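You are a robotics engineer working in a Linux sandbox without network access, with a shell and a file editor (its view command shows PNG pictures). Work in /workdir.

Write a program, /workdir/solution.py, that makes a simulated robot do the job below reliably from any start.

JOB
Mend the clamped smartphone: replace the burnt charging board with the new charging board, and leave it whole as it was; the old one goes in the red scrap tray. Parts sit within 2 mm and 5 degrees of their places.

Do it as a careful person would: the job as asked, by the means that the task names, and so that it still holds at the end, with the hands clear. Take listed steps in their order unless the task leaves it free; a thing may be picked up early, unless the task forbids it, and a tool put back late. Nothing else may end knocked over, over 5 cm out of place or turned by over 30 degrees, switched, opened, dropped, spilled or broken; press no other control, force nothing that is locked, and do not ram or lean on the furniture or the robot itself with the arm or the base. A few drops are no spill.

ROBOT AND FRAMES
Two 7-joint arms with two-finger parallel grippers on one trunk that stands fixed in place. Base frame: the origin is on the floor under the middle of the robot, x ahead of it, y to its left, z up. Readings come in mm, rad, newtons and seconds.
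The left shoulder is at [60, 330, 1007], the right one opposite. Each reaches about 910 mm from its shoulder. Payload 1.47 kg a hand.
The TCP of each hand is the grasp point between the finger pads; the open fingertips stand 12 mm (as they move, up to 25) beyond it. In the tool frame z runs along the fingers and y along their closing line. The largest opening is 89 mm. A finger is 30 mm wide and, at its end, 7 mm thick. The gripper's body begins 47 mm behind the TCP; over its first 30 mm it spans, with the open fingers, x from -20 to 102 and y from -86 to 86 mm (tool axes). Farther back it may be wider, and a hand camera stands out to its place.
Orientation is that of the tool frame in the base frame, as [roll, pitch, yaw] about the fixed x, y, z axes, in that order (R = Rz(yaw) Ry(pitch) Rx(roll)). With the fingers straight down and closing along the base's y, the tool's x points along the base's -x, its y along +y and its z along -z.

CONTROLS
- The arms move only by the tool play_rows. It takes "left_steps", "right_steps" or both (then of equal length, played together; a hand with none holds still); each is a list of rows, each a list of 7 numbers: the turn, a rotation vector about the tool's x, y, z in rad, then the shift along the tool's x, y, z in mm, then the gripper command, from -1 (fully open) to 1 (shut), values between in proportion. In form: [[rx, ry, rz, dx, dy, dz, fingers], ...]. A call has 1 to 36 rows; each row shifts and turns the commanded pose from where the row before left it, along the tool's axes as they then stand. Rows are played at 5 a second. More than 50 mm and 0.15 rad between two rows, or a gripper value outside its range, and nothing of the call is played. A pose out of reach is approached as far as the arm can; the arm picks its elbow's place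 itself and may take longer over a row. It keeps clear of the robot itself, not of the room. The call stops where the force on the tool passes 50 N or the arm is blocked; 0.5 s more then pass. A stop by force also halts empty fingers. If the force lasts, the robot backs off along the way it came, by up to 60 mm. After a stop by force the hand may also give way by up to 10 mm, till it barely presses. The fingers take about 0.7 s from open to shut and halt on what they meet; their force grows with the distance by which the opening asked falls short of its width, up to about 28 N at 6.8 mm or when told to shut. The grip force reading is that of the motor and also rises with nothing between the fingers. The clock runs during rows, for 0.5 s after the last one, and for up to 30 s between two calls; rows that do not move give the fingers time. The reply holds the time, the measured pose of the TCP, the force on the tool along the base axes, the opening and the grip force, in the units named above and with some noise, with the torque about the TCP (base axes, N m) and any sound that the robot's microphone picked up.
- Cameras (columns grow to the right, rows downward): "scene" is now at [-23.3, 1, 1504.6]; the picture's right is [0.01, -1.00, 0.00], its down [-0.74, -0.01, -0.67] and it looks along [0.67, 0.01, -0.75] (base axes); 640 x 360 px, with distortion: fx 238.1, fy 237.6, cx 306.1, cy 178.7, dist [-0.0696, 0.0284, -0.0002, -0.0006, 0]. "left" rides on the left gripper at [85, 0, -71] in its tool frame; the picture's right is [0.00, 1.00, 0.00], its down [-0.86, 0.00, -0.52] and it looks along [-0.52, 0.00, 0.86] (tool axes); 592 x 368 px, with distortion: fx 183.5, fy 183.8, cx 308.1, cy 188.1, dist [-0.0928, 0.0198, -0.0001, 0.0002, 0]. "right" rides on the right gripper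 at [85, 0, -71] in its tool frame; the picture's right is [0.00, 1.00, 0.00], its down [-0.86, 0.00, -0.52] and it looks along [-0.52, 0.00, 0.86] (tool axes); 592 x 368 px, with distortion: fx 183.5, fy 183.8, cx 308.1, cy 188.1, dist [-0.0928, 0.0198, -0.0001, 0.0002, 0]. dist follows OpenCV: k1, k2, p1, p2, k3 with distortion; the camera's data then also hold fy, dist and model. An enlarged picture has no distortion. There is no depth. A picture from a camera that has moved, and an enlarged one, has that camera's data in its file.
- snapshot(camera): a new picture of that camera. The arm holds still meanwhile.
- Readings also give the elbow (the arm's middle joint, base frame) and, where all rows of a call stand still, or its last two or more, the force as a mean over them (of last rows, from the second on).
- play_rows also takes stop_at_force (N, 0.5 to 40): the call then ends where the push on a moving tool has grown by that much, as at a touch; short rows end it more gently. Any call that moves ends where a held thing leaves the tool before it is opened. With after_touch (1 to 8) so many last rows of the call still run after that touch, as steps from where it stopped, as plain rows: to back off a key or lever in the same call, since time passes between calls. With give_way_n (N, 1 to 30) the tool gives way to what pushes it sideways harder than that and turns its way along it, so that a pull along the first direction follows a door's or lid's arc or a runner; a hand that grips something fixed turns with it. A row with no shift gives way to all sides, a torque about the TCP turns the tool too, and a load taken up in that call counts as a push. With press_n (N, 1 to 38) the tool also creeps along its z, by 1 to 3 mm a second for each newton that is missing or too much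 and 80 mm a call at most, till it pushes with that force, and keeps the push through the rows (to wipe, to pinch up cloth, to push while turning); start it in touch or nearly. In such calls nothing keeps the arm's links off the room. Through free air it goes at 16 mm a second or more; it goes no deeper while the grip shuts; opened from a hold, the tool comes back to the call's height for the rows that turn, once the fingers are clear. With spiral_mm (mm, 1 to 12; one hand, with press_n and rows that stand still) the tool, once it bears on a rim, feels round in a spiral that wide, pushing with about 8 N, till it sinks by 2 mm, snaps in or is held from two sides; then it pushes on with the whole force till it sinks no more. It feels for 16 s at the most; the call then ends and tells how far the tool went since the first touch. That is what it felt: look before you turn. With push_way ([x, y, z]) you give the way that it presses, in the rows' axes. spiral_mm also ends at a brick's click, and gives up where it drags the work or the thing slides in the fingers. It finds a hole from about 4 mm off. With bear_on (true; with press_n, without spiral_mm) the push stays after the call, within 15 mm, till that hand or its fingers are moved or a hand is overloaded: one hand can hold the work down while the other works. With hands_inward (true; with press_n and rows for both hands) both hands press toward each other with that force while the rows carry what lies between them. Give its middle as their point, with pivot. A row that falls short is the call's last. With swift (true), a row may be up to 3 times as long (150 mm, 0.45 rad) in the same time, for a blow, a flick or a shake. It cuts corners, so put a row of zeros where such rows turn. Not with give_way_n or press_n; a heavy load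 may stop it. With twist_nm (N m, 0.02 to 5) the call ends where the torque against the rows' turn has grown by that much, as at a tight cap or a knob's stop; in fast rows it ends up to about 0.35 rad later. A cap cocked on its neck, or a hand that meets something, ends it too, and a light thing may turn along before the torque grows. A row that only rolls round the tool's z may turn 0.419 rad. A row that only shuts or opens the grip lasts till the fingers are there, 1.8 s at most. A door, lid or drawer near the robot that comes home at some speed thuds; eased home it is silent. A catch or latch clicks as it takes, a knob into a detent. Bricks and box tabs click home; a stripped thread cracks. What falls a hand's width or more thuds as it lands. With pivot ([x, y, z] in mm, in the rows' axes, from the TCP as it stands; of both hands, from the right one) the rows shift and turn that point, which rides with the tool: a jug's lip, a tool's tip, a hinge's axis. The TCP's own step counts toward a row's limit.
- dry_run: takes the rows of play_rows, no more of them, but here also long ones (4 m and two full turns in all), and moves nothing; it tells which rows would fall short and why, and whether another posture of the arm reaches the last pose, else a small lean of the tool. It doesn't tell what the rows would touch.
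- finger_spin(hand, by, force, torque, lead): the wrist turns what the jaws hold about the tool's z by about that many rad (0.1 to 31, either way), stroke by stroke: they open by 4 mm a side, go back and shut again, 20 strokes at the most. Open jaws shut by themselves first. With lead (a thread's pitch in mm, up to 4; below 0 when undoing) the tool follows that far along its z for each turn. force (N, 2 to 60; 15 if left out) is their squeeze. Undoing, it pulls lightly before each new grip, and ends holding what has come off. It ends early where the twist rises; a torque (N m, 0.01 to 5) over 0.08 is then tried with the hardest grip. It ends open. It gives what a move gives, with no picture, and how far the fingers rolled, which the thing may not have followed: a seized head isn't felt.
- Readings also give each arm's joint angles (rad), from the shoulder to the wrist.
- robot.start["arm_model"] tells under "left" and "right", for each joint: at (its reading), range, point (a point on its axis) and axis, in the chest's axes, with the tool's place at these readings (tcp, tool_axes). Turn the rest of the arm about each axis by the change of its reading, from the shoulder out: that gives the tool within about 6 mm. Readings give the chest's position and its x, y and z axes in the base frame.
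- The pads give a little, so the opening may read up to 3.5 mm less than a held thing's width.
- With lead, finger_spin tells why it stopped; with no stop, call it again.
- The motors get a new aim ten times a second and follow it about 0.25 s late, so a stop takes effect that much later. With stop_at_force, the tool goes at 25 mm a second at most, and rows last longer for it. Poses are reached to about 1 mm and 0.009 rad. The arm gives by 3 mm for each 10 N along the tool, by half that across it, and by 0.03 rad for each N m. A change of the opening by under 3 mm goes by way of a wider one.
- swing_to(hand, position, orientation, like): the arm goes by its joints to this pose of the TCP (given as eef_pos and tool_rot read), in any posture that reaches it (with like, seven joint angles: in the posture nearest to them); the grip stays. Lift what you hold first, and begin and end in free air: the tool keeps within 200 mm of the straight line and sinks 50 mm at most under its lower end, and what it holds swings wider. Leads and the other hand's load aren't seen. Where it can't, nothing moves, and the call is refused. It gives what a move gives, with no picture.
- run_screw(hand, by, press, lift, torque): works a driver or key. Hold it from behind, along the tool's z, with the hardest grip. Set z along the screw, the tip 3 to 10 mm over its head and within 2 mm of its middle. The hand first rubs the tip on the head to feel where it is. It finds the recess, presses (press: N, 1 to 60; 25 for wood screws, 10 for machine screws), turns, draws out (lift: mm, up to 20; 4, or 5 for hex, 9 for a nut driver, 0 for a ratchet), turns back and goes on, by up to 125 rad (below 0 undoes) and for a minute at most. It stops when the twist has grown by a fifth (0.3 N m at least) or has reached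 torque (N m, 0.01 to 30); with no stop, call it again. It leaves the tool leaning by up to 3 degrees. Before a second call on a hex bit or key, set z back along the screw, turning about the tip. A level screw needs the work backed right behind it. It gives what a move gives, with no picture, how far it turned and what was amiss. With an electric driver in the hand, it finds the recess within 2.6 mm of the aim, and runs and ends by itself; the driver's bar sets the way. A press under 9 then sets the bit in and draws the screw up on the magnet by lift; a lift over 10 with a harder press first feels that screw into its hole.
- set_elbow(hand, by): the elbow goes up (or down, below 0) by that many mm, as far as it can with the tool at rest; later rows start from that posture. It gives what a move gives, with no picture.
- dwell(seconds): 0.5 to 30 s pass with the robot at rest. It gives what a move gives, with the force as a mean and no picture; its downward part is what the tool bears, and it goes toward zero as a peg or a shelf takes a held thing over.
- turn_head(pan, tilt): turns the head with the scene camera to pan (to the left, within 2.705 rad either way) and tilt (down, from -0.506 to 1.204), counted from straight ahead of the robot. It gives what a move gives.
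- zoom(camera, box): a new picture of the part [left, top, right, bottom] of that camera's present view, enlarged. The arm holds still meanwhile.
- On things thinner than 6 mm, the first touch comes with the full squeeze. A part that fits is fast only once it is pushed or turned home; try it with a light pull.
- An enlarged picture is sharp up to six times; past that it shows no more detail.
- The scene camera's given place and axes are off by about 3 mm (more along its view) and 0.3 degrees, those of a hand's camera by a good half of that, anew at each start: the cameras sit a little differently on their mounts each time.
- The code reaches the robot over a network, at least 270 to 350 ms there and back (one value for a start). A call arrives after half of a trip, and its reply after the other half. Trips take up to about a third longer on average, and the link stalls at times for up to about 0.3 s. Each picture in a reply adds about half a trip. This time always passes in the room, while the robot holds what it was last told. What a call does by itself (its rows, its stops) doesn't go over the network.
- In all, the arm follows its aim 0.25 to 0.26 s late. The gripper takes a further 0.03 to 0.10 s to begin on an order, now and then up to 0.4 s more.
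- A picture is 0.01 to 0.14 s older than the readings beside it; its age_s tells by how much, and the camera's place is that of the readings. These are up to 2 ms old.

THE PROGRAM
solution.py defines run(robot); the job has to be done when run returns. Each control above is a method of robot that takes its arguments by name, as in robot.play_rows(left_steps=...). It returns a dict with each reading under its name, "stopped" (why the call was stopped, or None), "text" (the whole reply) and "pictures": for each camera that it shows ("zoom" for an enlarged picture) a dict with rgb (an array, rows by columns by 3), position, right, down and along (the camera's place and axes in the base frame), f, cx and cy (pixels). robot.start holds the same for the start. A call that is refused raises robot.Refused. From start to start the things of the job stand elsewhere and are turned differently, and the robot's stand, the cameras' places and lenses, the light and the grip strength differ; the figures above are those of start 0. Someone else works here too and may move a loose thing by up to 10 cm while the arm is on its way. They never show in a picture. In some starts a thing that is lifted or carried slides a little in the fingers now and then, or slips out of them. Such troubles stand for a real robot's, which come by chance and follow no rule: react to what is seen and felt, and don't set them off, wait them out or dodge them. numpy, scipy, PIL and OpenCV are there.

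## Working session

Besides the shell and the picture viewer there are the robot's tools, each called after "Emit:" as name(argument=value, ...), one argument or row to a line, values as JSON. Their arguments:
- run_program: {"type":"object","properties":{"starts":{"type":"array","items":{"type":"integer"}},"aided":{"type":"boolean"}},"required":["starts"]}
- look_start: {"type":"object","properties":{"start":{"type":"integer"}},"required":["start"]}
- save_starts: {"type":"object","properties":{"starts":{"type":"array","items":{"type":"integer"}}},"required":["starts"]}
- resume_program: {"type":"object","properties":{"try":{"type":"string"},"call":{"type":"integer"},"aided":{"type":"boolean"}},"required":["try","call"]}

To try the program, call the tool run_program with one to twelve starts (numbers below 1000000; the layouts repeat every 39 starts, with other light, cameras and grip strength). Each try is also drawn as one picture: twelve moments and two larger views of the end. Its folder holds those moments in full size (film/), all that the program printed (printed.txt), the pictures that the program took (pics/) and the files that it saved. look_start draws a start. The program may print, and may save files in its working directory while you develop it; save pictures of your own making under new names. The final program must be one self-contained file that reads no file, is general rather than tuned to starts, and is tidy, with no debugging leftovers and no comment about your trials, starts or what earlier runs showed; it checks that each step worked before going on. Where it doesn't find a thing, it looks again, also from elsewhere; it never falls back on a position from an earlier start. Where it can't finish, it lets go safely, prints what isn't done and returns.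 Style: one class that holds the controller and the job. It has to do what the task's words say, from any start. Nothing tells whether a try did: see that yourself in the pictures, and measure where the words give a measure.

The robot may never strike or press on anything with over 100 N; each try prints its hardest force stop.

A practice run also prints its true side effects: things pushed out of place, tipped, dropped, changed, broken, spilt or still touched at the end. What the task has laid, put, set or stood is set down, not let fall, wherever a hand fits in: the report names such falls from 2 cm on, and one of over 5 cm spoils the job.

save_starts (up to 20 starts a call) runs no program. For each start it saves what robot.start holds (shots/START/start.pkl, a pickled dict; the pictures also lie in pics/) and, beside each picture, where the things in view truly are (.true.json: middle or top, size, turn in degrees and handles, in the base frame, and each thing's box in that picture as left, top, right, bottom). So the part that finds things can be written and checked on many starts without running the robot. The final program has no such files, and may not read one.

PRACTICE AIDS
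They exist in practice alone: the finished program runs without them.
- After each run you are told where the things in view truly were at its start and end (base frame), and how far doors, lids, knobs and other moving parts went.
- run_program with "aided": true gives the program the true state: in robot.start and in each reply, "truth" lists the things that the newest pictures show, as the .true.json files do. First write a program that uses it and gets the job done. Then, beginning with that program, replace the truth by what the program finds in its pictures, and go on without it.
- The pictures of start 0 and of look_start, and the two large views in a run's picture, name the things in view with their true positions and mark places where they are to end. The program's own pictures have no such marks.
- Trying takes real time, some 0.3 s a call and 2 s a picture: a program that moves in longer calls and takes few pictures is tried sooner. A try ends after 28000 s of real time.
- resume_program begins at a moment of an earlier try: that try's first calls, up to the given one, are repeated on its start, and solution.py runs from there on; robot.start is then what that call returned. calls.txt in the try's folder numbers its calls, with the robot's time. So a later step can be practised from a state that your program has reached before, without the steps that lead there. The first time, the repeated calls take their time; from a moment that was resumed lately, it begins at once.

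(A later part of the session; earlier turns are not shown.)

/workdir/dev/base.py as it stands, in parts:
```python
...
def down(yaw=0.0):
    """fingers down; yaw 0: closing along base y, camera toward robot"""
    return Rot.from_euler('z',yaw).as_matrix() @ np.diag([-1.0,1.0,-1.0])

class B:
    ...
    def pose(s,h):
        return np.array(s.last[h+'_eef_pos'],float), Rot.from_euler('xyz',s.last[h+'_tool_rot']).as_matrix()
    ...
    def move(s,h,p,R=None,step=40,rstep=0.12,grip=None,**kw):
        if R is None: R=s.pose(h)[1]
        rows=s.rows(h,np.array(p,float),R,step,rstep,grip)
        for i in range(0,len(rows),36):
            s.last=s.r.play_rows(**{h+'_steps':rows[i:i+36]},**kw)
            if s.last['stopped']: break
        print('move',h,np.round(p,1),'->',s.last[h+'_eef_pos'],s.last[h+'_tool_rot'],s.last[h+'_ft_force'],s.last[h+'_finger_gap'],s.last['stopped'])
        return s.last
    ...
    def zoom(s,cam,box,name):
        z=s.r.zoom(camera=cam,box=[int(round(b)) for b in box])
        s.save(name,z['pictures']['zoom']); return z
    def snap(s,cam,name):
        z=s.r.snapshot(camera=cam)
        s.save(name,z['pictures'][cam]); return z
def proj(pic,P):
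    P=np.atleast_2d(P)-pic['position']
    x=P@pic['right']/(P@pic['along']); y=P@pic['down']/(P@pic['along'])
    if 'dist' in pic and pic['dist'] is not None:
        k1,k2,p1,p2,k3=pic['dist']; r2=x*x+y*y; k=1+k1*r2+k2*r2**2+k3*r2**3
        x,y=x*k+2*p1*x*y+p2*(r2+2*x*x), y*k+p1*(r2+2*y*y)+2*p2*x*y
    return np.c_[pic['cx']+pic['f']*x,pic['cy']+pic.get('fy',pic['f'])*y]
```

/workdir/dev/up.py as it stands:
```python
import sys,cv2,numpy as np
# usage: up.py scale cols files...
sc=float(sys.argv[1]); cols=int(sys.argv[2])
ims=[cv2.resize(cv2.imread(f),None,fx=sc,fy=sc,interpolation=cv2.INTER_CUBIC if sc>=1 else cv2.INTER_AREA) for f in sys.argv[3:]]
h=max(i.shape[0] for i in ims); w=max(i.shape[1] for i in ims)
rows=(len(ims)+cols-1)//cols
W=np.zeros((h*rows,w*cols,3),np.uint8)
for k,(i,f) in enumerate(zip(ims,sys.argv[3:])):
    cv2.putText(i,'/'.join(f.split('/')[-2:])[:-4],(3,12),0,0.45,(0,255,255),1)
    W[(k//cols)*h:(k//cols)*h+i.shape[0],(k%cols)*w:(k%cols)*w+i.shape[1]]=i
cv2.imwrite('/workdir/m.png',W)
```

View /workdir/m.png

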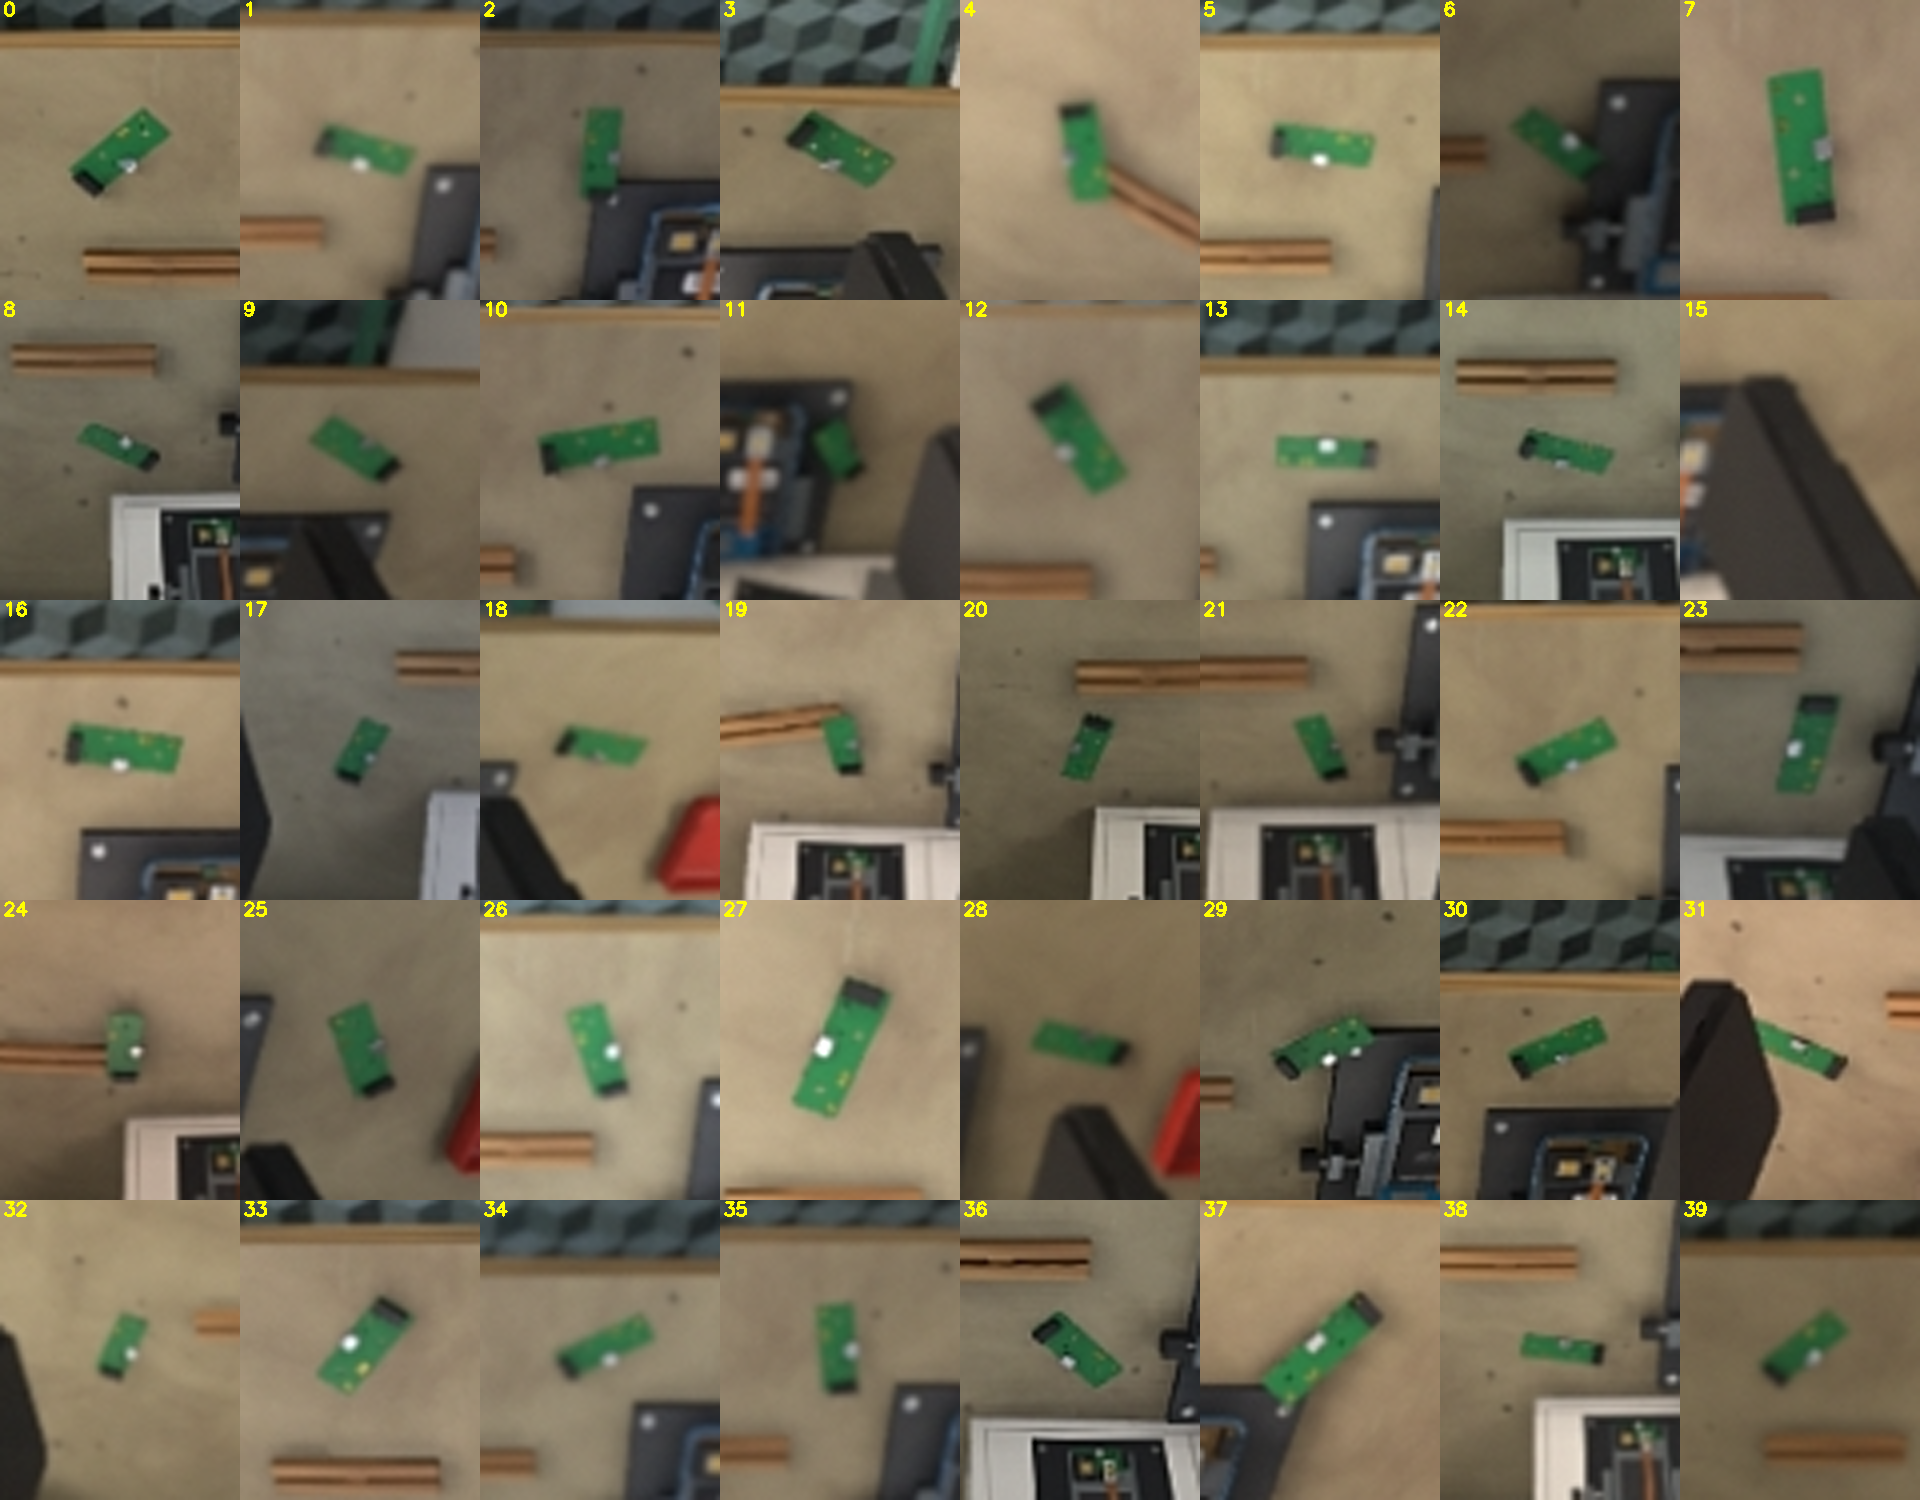

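```bash
cd /workdir; cat >> dev/base.py <<'EOF'
def zoom_at(b,cam,P,half,name):
    p,R=b.pose(cam)
    st=b.r.start['pictures'][cam]
    if not hasattr(b,'cal'):
        b.cal={}
    if cam not in b.cal:
        p0=np.array(b.r.start[cam+'_eef_pos']);R0=Rot.from_euler('xyz',b.r.start[cam+'_tool_rot']).as_matrix()
        b.cal[cam]=(R0.T@(st['position']-p0),[R0.T@st[k] for k in('right','down','along')])
    o,ax=b.cal[cam]
    pic=dict(st); pic['position']=p+R@o
    for k,a in zip(('right','down','along'),ax): pic[k]=R@a
    u=proj(pic,np.array(P,float))[0]
    return b.zoom(cam,[max(0,u[0]-half),max(0,u[1]-half*0.62),min(591,u[0]+half),min(367,u[1]+half*0.62)],name)
EOF
cat dev/base.py > solution.py; cat >> solution.py <<'EOF'
def run(robot):
    b=B(robot)
    b.move('left',[400,300,1050],down())
    b.move('right',[400,-300,1050],down())
    for i,(x,y) in enumerate([(285,100),(315,100),(345,100),(285,130),(315,130),(345,130)]):
        b.zoom('scene',[x-8,y-3,x+40,y+32],f'card{i}')
    b.move('right',[640,-60,860],down())
    b.move('right',[700,-60,800],down())
    z=zoom_at(b,'right',[626,-60,763],90,'a0'); print(z['text'])
    z=zoom_at(b,'right',[626,-80,763],45,'a1'); print(z['text'])
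    z=zoom_at(b,'right',[626,-42,763],45,'a2'); print(z['text'])
    b.snap('right','a3')
    b.move('right',[630,-60,800],down())
    z=zoom_at(b,'right',[626,-60,763],70,'a4'); print(z['text'])
    b.move('right',[630,-60,800],down(np.pi/2))
    z=zoom_at(b,'right',[626,-60,763],60,'a5'); print(z['text'])
    b.move('right',[630,-140,800],down(np.pi/2))
    z=zoom_at(b,'right',[626,-60,763],45,'a6'); print(z['text'])
    b.move('right',[630,-60,830],down(0))
    b.move('right',[630,-60,800],down(-np.pi/2))
    z=zoom_at(b,'right',[626,-60,763],60,'a7'); print(z['text'])
    b.move('right',[630,-60,860],down(0))
    b.move('right',[640,-270,860],down(0))
    b.move('right',[640,-270,785],down(0))
    z=zoom_at(b,'right',[566,-270,743],80,'n0'); print(z['text'])
    b.move('right',[566,-270,785],down(0))
    z=zoom_at(b,'right',[566,-270,743],60,'n1'); print(z['text'])
    z=zoom_at(b,'right',[650,-250,743],60,'n2'); print(z['text'])
    b.move('right',[570,-380,790],down(0))
    for g in [-1,-0.6,-0.2,0.2,0.4,0.6,0.8,1]:
        b.move('right',[570,-380,775],down(0),grip=g)
        b.last=robot.play_rows(right_steps=[[0,0,0,0,0,0,g]]*3)
        b.snap('right',f'f{g}')
        r=b.move('right',[570,-380,745],down(0),step=1,stop_at_force=3)
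        r=robot.dwell(seconds=0.5); b.last=r
        print('G',g,r['right_eef_pos'],r['right_ft_force'],r['right_finger_gap'],r['right_grip_force'])
        b.move('right',[570,-380,775],down(0))
EOF
```

```text
(no output)
```

Emit:
run_program(
  starts=[0],
  aided=true,
)

```text
start 0: the program ran to its end; ended at 120 s after 79 calls; force stops 0; side effects: none; picture: runs/004_start0/film.png
truly, at the start (base frame, mm): new charging board middle [566.0, -270.0, 743.0], turned 131.0 degrees; steel flex clip middle [632.0, -51.0, 764.0], turned -90.0 degrees; black ringer module middle [629.0, -79.0, 764.0], turned -90.0 degrees; burnt charging board middle [620.0, -60.0, 763.0], turned -90.0 degrees; scrap top [670.0, 210.0, 744.0], turned -90.0 degrees; red scrap tray middle [670.0, 210.0, 750.0], turned -90.0 degrees; board rest middle [650.0, -250.0, 744.0], turned -90.0 degrees; battery drawer middle [689.0, 492.0, 1017.0], slid to -0.0 (shut 0.0, open 115.0); sim tray drawer middle [689.0, 492.0, 955.0], slid to 0.0 (shut 0.0, open 115.0)
truly, at the end (base frame, mm): new charging board middle [566.0, -270.0, 743.0], turned 131.0 degrees; black ringer module middle [629.0, -79.0, 764.0], turned -90.0 degrees; burnt charging board middle [620.0, -60.0, 763.0], turned -90.0 degrees; scrap top [670.0, 210.0, 744.0], turned -90.0 degrees; board rest middle [650.0, -250.0, 744.0], turned -90.0 degrees; white wide plug middle [713.0, -540.0, 744.0], turned -90.0 degrees; white lead middle [610.0, -596.0, 742.0]; white small plug middle [701.0, -655.0, 744.0], turned -90.0 degrees; battery drawer middle [689.0, 492.0, 1017.0], slid to -0.0 (shut 0.0, open 115.0); sim tray drawer middle [689.0, 492.0, 955.0], slid to 0.0 (shut 0.0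, open 115.0); lens drawer middle [689.0, 492.0, 893.0], slid to 0.0 (shut 0.0, open 115.0); red wide plug middle [713.0, -735.0, 744.0], turned -90.0 degrees; phone leaflet middle [856.0, -100.0, 882.0], turned -92.0 degrees; sub board drawer middle [689.0, 592.0, 1017.0], slid to 0.0 (shut 0.0, open 115.0); red scrap tray middle [670.0, 210.0, 750.0], turned -90.0 degrees; motor drawer middle [689.0, 592.0, 955.0], slid to -0.0 (shut 0.0, open 115.0)
truly, parts that move: battery drawer slides from 0 (shut) to 115 (open) mm: -0 at the start, -0 to -0 on the way, -0 at the end; sim tray drawer slides from 0 (shut) to 115 (open) mm: 0 at the start, 0 to 0 on the way, 0 at the end; lens drawer slides from 0 (shut) to 115 (open) mm: 0 at the start, 0 to 0 on the way, 0 at the end; motor drawer slides from 0 (shut) to 115 (open) mm: -0 at the start, -0 to -0 on the way, -0 at the end; shield drawer slides from 0 (shut) to 115 (open) mm: -0 at the start, -0 to -0 on the way, -0 at the end; sub board drawer slides from 0 (shut) to 115 (open) mm: 0 at the start, 0 to 0 on the way, 0 at the end
-380  745] -> [570.1, -379.9, 764.6] [3.141, -0.002, 3.134] [0.4, -0.7, 0.4] 36.3 stopped in row 14 (right hand): the force on the tool changed by as much as was asked; the commanded pose now lies on the row's line, as far along as the tool got
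G 0.2 [570.1, -379.9, 764.6] [0.5, 0.7, 0.8] 36.3 0.0
move right [ 570 -380  775] -> [569.6, -380.0, 775.3] [-3.141, -0.002, -3.14] [-0.2, -0.4, -0.3] 36.3 None
move right [ 570 -380  775] -> [570.7, -380.1, 774.3] [-3.141, -0.003, -3.14] [-0.1, 0.2, 0.0] 26.6 None
move right [ 570 -380  745] -> [570.0, -380.0, 765.1] [-3.141, -0.002, -3.14] [-0.9, 0.2, 1.1] 26.6 stopped in row 13 (right hand): the force on the tool changed by as much as was asked; the commanded pose now lies on the row's line, as far along as the tool got
G 0.4 [570.1, -380.0, 765.1] [-0.6, -0.4, 0.7] 26.6 0.0
move right [ 570 -380  775] -> [569.7, -379.9, 775.4] [3.142, 0.007, -3.14] [0.9, 0.5, 0.0] 26.6 None
move right [ 570 -380  775] -> [570.3, -380.0, 775.0] [-3.142, -0.004, -3.14] [0.6, -0.2, -0.1] 18.1 None
move right [ 570 -380  745] -> [570.3, -380.0, 765.4] [-3.142, -0.004, -3.14] [-0.8, 0.0, 0.0] 18.1 stopped in row 12 (right hand): the force on the tool changed by as much as was asked; the commanded pose now lies on the row's line, as far along as the tool got
G 0.6 [570.4, -380.1, 765.4] [1.0, -0.4, 1.0] 18.1 0.1
move right [ 570 -380  775] -> [570.1, -379.8, 774.6] [-3.142, 0.005, -3.14] [0.3, 0.9, 0.1] 18.1 None
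move right [ 570 -380  775] -> [570.3, -380.0, 774.4] [3.141, -0.005, -3.14] [0.8, -0.1, 0.4] 7.7 None
move right [ 570 -380  745] -> [569.7, -379.9, 765.0] [3.141, -0.005, -3.14] [-0.5, -0.2, -0.2] 7.7 stopped in row 13 (right hand): the force on the tool changed by as much as was asked; the commanded pose now lies on the row's line, as far along as the tool got
G 0.8 [569.8, -380.0, 765.0] [-1.2, 0.3, 0.1] 7.7 0.0
move right [ 570 -380  775] -> [570.0, -380.1, 775.2] [-3.142, 0.005, 3.134] [-0.7, -0.2, 0.4] 7.7 None
move right [ 570 -380  775] -> [570.0, -380.3, 774.1] [-3.142, 0.004, -3.14] [0.1, 0.2, 0.2] 0.1 None
move right [ 570 -380  745] -> [570.5, -380.9, 764.4] [3.142, -0.004, -3.14] [0.0, 0.0, -0.2] 0.1 stopped in row 12 (right hand): the force on the tool changed by as much as was asked; the commanded pose now lies on the row's line, as far along as the tool got
G 1 [570.6, -381.0, 764.4] [0.9, 0.5, -0.3] 0.1 22.8
move right [ 570 -380  775] -> [569.0, -379.4, 775.1] [3.141, 0.003, -3.14] [0.2, 0.4, 0.0] 0.1 None
```

```bash
cd /workdir; cut -c1-150 runs/004_start0/printed.txt; python3 dev/up.py 1.6 2 runs/004_start0/{a0,a1,a2,a4,a5,a7}.png
```

```text
move left [ 400  300 1050] -> [400.3, 300.5, 1049.8] [-3.138, 0.002, -3.141] [0.6, 0.3, 0.3] 89.1 None
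move right [ 400 -300 1050] -> [400.7, -300.1, 1050.6] [3.138, 0.002, -3.142] [-0.2, 0.6, -0.5] 88.9 None
move right [640 -60 860] -> [639.2, -60.4, 856.9] [3.141, 0.0, 3.142] [0.0, 0.8, 0.1] 88.9 None
move right [700 -60 800] -> [700.4, -60.5, 801.3] [3.141, 0.0, 3.142] [-0.4, -0.5, -0.4] 88.9 None
3.06 times; it has an f, cx and cy of its own
6.18 times; it has an f, cx and cy of its own
6.08 times; it has an f, cx and cy of its own
move right [630 -60 800] -> [630.6, -60.1, 798.8] [-3.14, -0.002, 3.142] [-0.6, 0.8, -0.6] 88.9 None
4.13 times; it has an f, cx and cy of its own
move right [630 -60 800] -> [629.2, -59.0, 800.5] [-3.138, -0.004, -2.174] [-0.1, -0.2, -0.4] 88.9 None
4.84 times; it has an f, cx and cy of its own
move right [ 630 -140  800] -> [628.8, -59.9, 800.5] [-3.138, -0.004, -2.174] [-0.9, 0.5, -0.1] 88.9 None
6.50 times; it has an f, cx and cy of its own
move right [630 -60 830] -> [630.1, -60.1, 830.4] [3.14, 0.004, 3.14] [-0.1, 0.0, 0.8] 88.9 None
move right [630 -60 800] -> [629.3, -59.9, 799.9] [-3.133, 0.002, 1.569] [0.6, 0.1, 0.6] 88.9 None
4.84 times; it has an f, cx and cy of its own
move right [630 -60 860] -> [630.1, -60.0, 859.8] [3.136, 0.002, -3.14] [-0.5, -0.3, 0.5] 88.9 None
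move right [ 640 -270  860] -> [639.0, -269.6, 860.3] [-3.14, 0.005, -3.138] [0.6, 0.6, 0.7] 88.9 None
move right [ 640 -270  785] -> [639.3, -270.4, 784.0] [-3.136, -0.002, 3.135] [-0.6, -0.4, 0.0] 88.9 None
3.46 times; it has an f, cx and cy of its own
move right [ 566 -270  785] -> [566.6, -270.4, 786.2] [3.138, 0.0, -3.14] [-0.3, 0.5, -1.0] 88.9 None
4.85 times; it has an f, cx and cy of its own
4.58 times; it has an f, cx and cy of its own
move right [ 570 -380  790] -> [569.7, -379.6, 789.9] [3.142, 0.0, -3.138] [-0.1, 0.0, 1.0] 88.9 None
move right [ 570 -380  775] -> [571.3, -379.9, 775.9] [-3.14, 0.0, -3.14] [0.9, 0.3, 0.3] 88.9 None
move right [ 570 -380  745] -> [570.4, -380.4, 752.3] [-3.14, 0.0, -3.14] [-0.8, 1.2, 0.8] 88.9 stopped in row 26 (right hand): the force on the tool 
G -1 [570.5, -380.4, 752.3] [-0.7, 0.4, 1.4] 88.9 0.1
move right [ 570 -380  775] -> [569.8, -379.7, 774.4] [-3.14, 0.0, 3.135] [0.4, 0.2, 0.5] 88.9 None
move right [ 570 -380  775] -> [570.4, -379.7, 775.6] [-3.14, -0.002, -3.14] [-0.2, -0.3, 0.9] 70.9 None
move right [ 570 -380  745] -> [570.6, -379.7, 758.3] [-3.141, -0.002, -3.14] [-0.2, 0.2, 0.6] 70.9 stopped in row 20 (right hand): the force on the t
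G -0.6 [570.6, -379.7, 758.3] [0.1, 0.0, -0.2] 70.9 0.1
move right [ 570 -380  775] -> [570.2, -379.8, 775.4] [3.135, -0.002, -3.14] [0.2, 0.5, 0.0] 70.9 None
move right [ 570 -380  775] -> [569.2, -379.7, 775.5] [-3.141, -0.002, -3.14] [-0.4, -0.2, -0.6] 52.9 None
move right [ 570 -380  745] -> [569.3, -380.5, 762.5] [-3.141, -0.002, -3.14] [-0.1, 0.4, 0.7] 52.9 stopped in row 15 (right hand): the force on the t
G -0.2 [569.4, -380.5, 762.5] [-0.4, -0.1, 0.5] 52.9 0.4
move right [ 570 -380  775] -> [570.0, -379.7, 775.0] [-3.14, 0.007, -3.14] [1.1, -0.1, -0.3] 52.9 None
move right [ 570 -380  775] -> [570.2, -379.6, 775.1] [-3.14, -0.002, 3.134] [-0.8, 0.5, 0.1] 36.3 None
move right [ 570 -380  745] -> [570.1, -379.9, 764.6] [3.141, -0.002, 3.134] [0.4, -0.7, 0.4] 36.3 stopped in row 14 (right hand): the force on the to
G 0.2 [570.1, -379.9, 764.6] [0.5, 0.7, 0.8] 36.3 0.0
move right [ 570 -380  775] -> [569.6, -380.0, 775.3] [-3.141, -0.002, -3.14] [-0.2, -0.4, -0.3] 36.3 None
move right [ 570 -380  775] -> [570.7, -380.1, 774.3] [-3.141, -0.003, -3.14] [-0.1, 0.2, 0.0] 26.6 None
move right [ 570 -380  745] -> [570.0, -380.0, 765.1] [-3.141, -0.002, -3.14] [-0.9, 0.2, 1.1] 26.6 stopped in row 13 (right hand): the force on the t
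G 0.4 [570.1, -380.0, 765.1] [-0.6, -0.4, 0.7] 26.6 0.0
move right [ 570 -380  775] -> [569.7, -379.9, 775.4] [3.142, 0.007, -3.14] [0.9, 0.5, 0.0] 26.6 None
move right [ 570 -380  775] -> [570.3, -380.0, 775.0] [-3.142, -0.004, -3.14] [0.6, -0.2, -0.1] 18.1 None
move right [ 570 -380  745] -> [570.3, -380.0, 765.4] [-3.142, -0.004, -3.14] [-0.8, 0.0, 0.0] 18.1 stopped in row 12 (right hand): the force on the t
G 0.6 [570.4, -380.1, 765.4] [1.0, -0.4, 1.0] 18.1 0.1
move right [ 570 -380  775] -> [570.1, -379.8, 774.6] [-3.142, 0.005, -3.14] [0.3, 0.9, 0.1] 18.1 None
move right [ 570 -380  775] -> [570.3, -380.0, 774.4] [3.141, -0.005, -3.14] [0.8, -0.1, 0.4] 7.7 None
move right [ 570 -380  745] -> [569.7, -379.9, 765.0] [3.141, -0.005, -3.14] [-0.5, -0.2, -0.2] 7.7 stopped in row 13 (right hand): the force on the t
G 0.8 [569.8, -380.0, 765.0] [-1.2, 0.3, 0.1] 7.7 0.0
move right [ 570 -380  775] -> [570.0, -380.1, 775.2] [-3.142, 0.005, 3.134] [-0.7, -0.2, 0.4] 7.7 None
move right [ 570 -380  775] -> [570.0, -380.3, 774.1] [-3.142, 0.004, -3.14] [0.1, 0.2, 0.2] 0.1 None
move right [ 570 -380  745] -> [570.5, -380.9, 764.4] [3.142, -0.004, -3.14] [0.0, 0.0, -0.2] 0.1 stopped in row 12 (right hand): the force on the too
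G 1 [570.6, -381.0, 764.4] [0.9, 0.5, -0.3] 0.1 22.8
move right [ 570 -380  775] -> [569.0, -379.4, 775.1] [3.141, 0.003, -3.14] [0.2, 0.4, 0.0] 0.1 None
```

View /workdir/m.png

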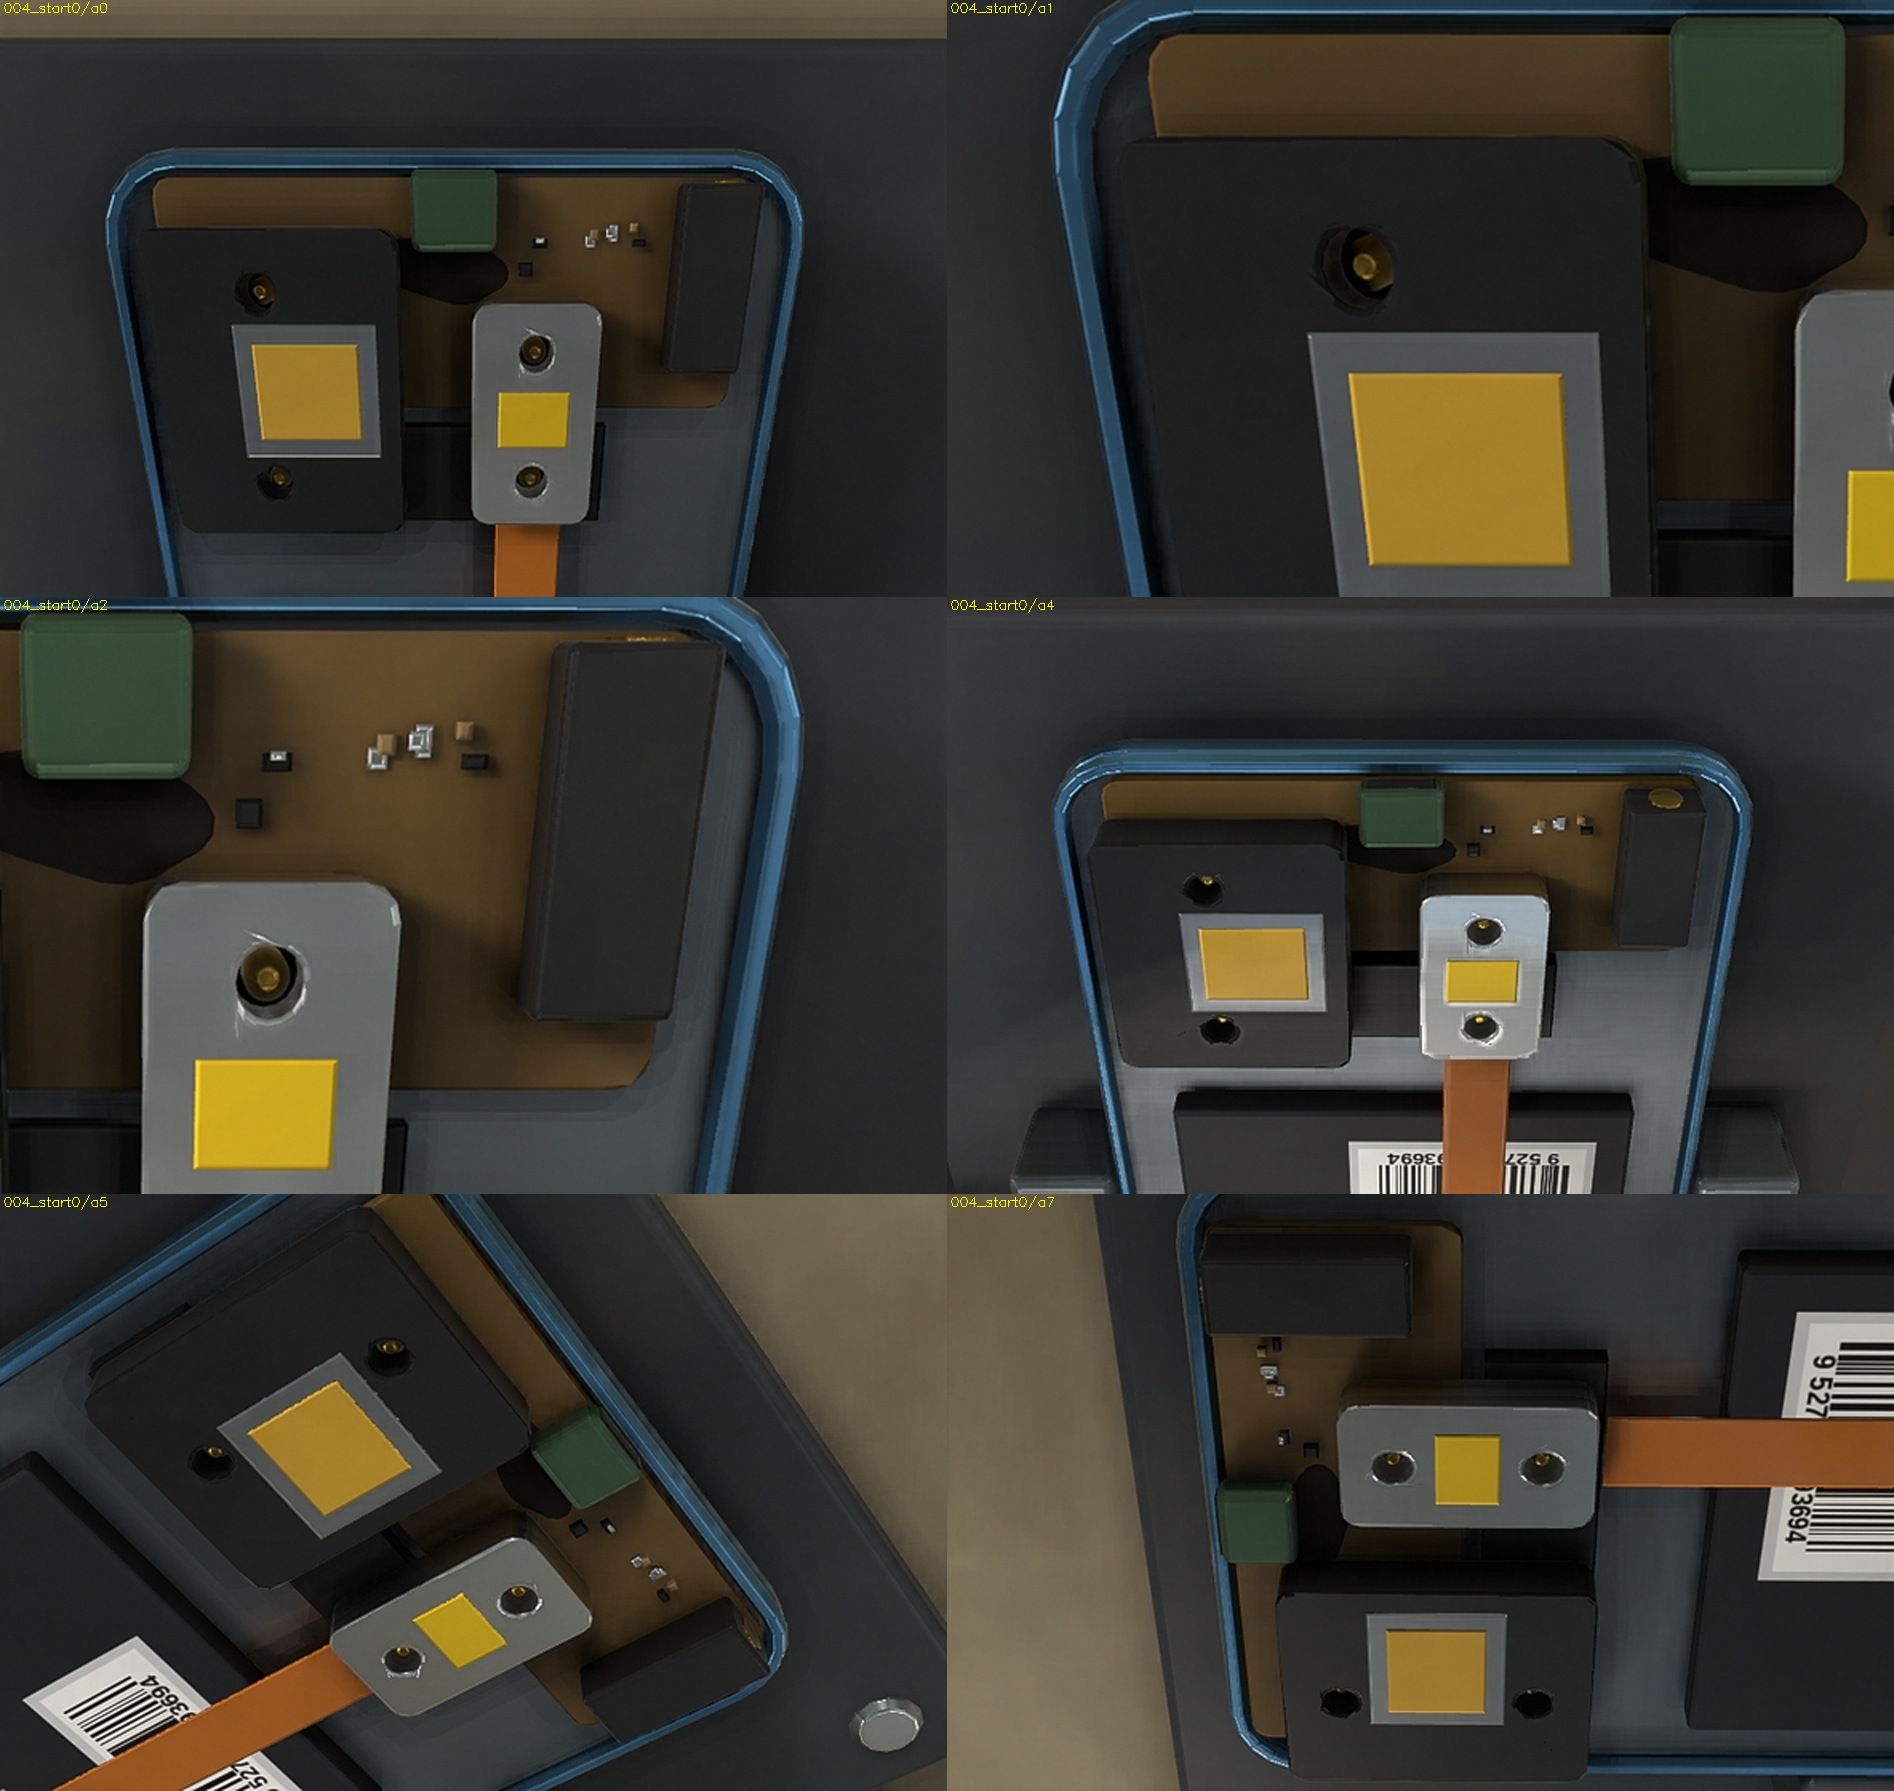

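```bash
cd /workdir; python3 dev/up.py 1.0 3 runs/004_start0/{n0,n1,n2,card0,card1,card2,card3,card4,card5,f-1,f0.4,a3}.png
```

```text
(no output)
```

View /workdir/m.png

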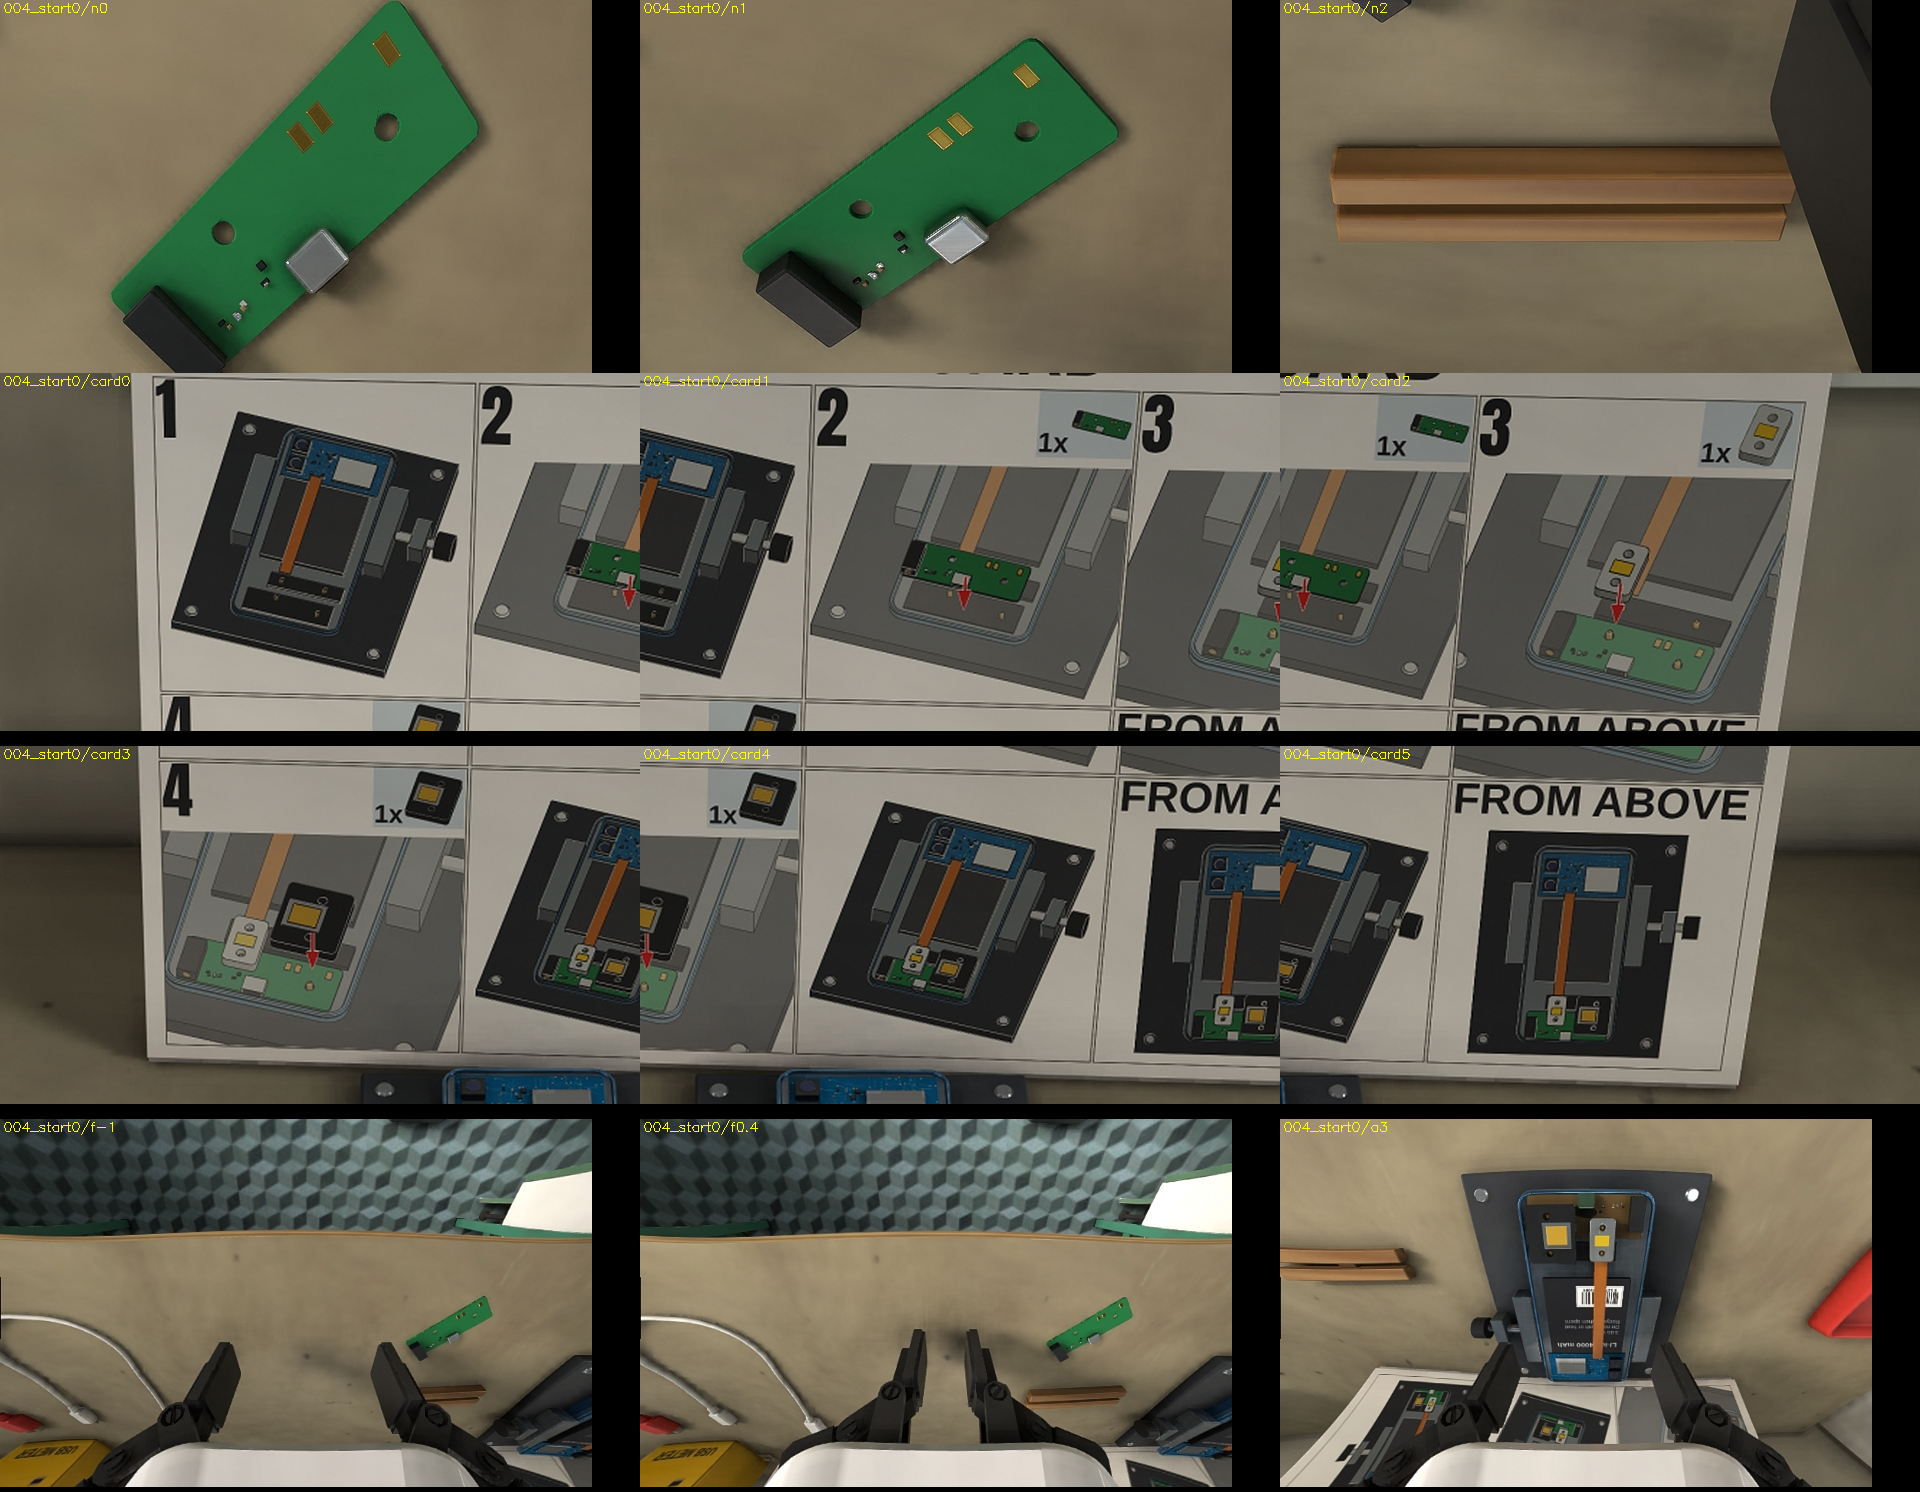

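```bash
cd /workdir; cat > dev/ortho.py <<'EOF'
import sys,pickle,cv2,numpy as np
sys.path.insert(0,'/workdir/dev')
from base import proj
def ortho(pic,z,x0,x1,y0,y1,s=12,grid=5):
    # up = +x, left = +y
    xs=np.arange(x1,x0,-1/s); ys=np.arange(y1,y0,-1/s)
    X,Y=np.meshgrid(xs,ys,indexing='ij')
    u=proj(pic,np.c_[X.ravel(),Y.ravel(),np.full(X.size,z)]).astype(np.float32)
    im=cv2.remap(pic['rgb'],u[:,0].reshape(X.shape),u[:,1].reshape(X.shape),cv2.INTER_CUBIC)[:,:,::-1].copy()
    im=(255*(im/255.)**0.65).astype(np.uint8)
    if grid:
        ov=im.copy()
        for x in np.arange(np.ceil(x0/grid)*grid,x1,grid):
            r=int(round((x1-x)*s)); cv2.line(ov,(0,r),(im.shape[1],r),(255,255,255),1); cv2.putText(im,str(int(x)),(0,r-2),0,0.4,(0,255,255),1);cv2.putText(ov,str(int(x)),(0,r-2),0,0.4,(0,255,255),1)
        for y in np.arange(np.ceil(y0/grid)*grid,y1,grid):
            c=int(round((y1-y)*s)); cv2.line(ov,(c,0),(c,im.shape[0]),(255,255,255),1); cv2.putText(im,str(int(y)),(c+1,10),0,0.4,(0,255,255),1);cv2.putText(ov,str(int(y)),(c+1,10),0,0.4,(0,255,255),1)
        im=cv2.addWeighted(im,0.75,ov,0.25,0)
    return im
def L(f): return pickle.load(open(f,'rb'))
def tile(ims,cols,out='/workdir/m.png'):
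    h=max(i.shape[0] for i in ims); w=max(i.shape[1] for i in ims)
    rows=(len(ims)+cols-1)//cols
    W=np.zeros((h*rows,w*cols,3),np.uint8)
    for k,i in enumerate(ims): W[(k//cols)*h:(k//cols)*h+i.shape[0],(k%cols)*w:(k%cols)*w+i.shape[1]]=i
    cv2.imwrite(out,W)
def ray(pic,u,v):
    d=pic['along']+pic['right']*(u-pic['cx'])/pic['f']+pic['down']*(v-pic['cy'])/pic['f']
    return pic['position'],d/np.linalg.norm(d)
def tri(obs):
    A=np.zeros((3,3));b=np.zeros(3)
    for pic,u,v in obs:
        o,d=ray(pic,u,v);M=np.eye(3)-np.outer(d,d);A+=M;b+=M@o
    return np.linalg.solve(A,b)
EOF
python3 -c "
import sys;sys.path.insert(0,'dev')
from ortho import *
d='runs/004_start0/'
tile([ortho(L(d+n+'.pkl'),z,600,660,-100,-20) for n in ['a0','a4'] for z in (761.3,765.7)],2)
"
```

```text
(no output)
```

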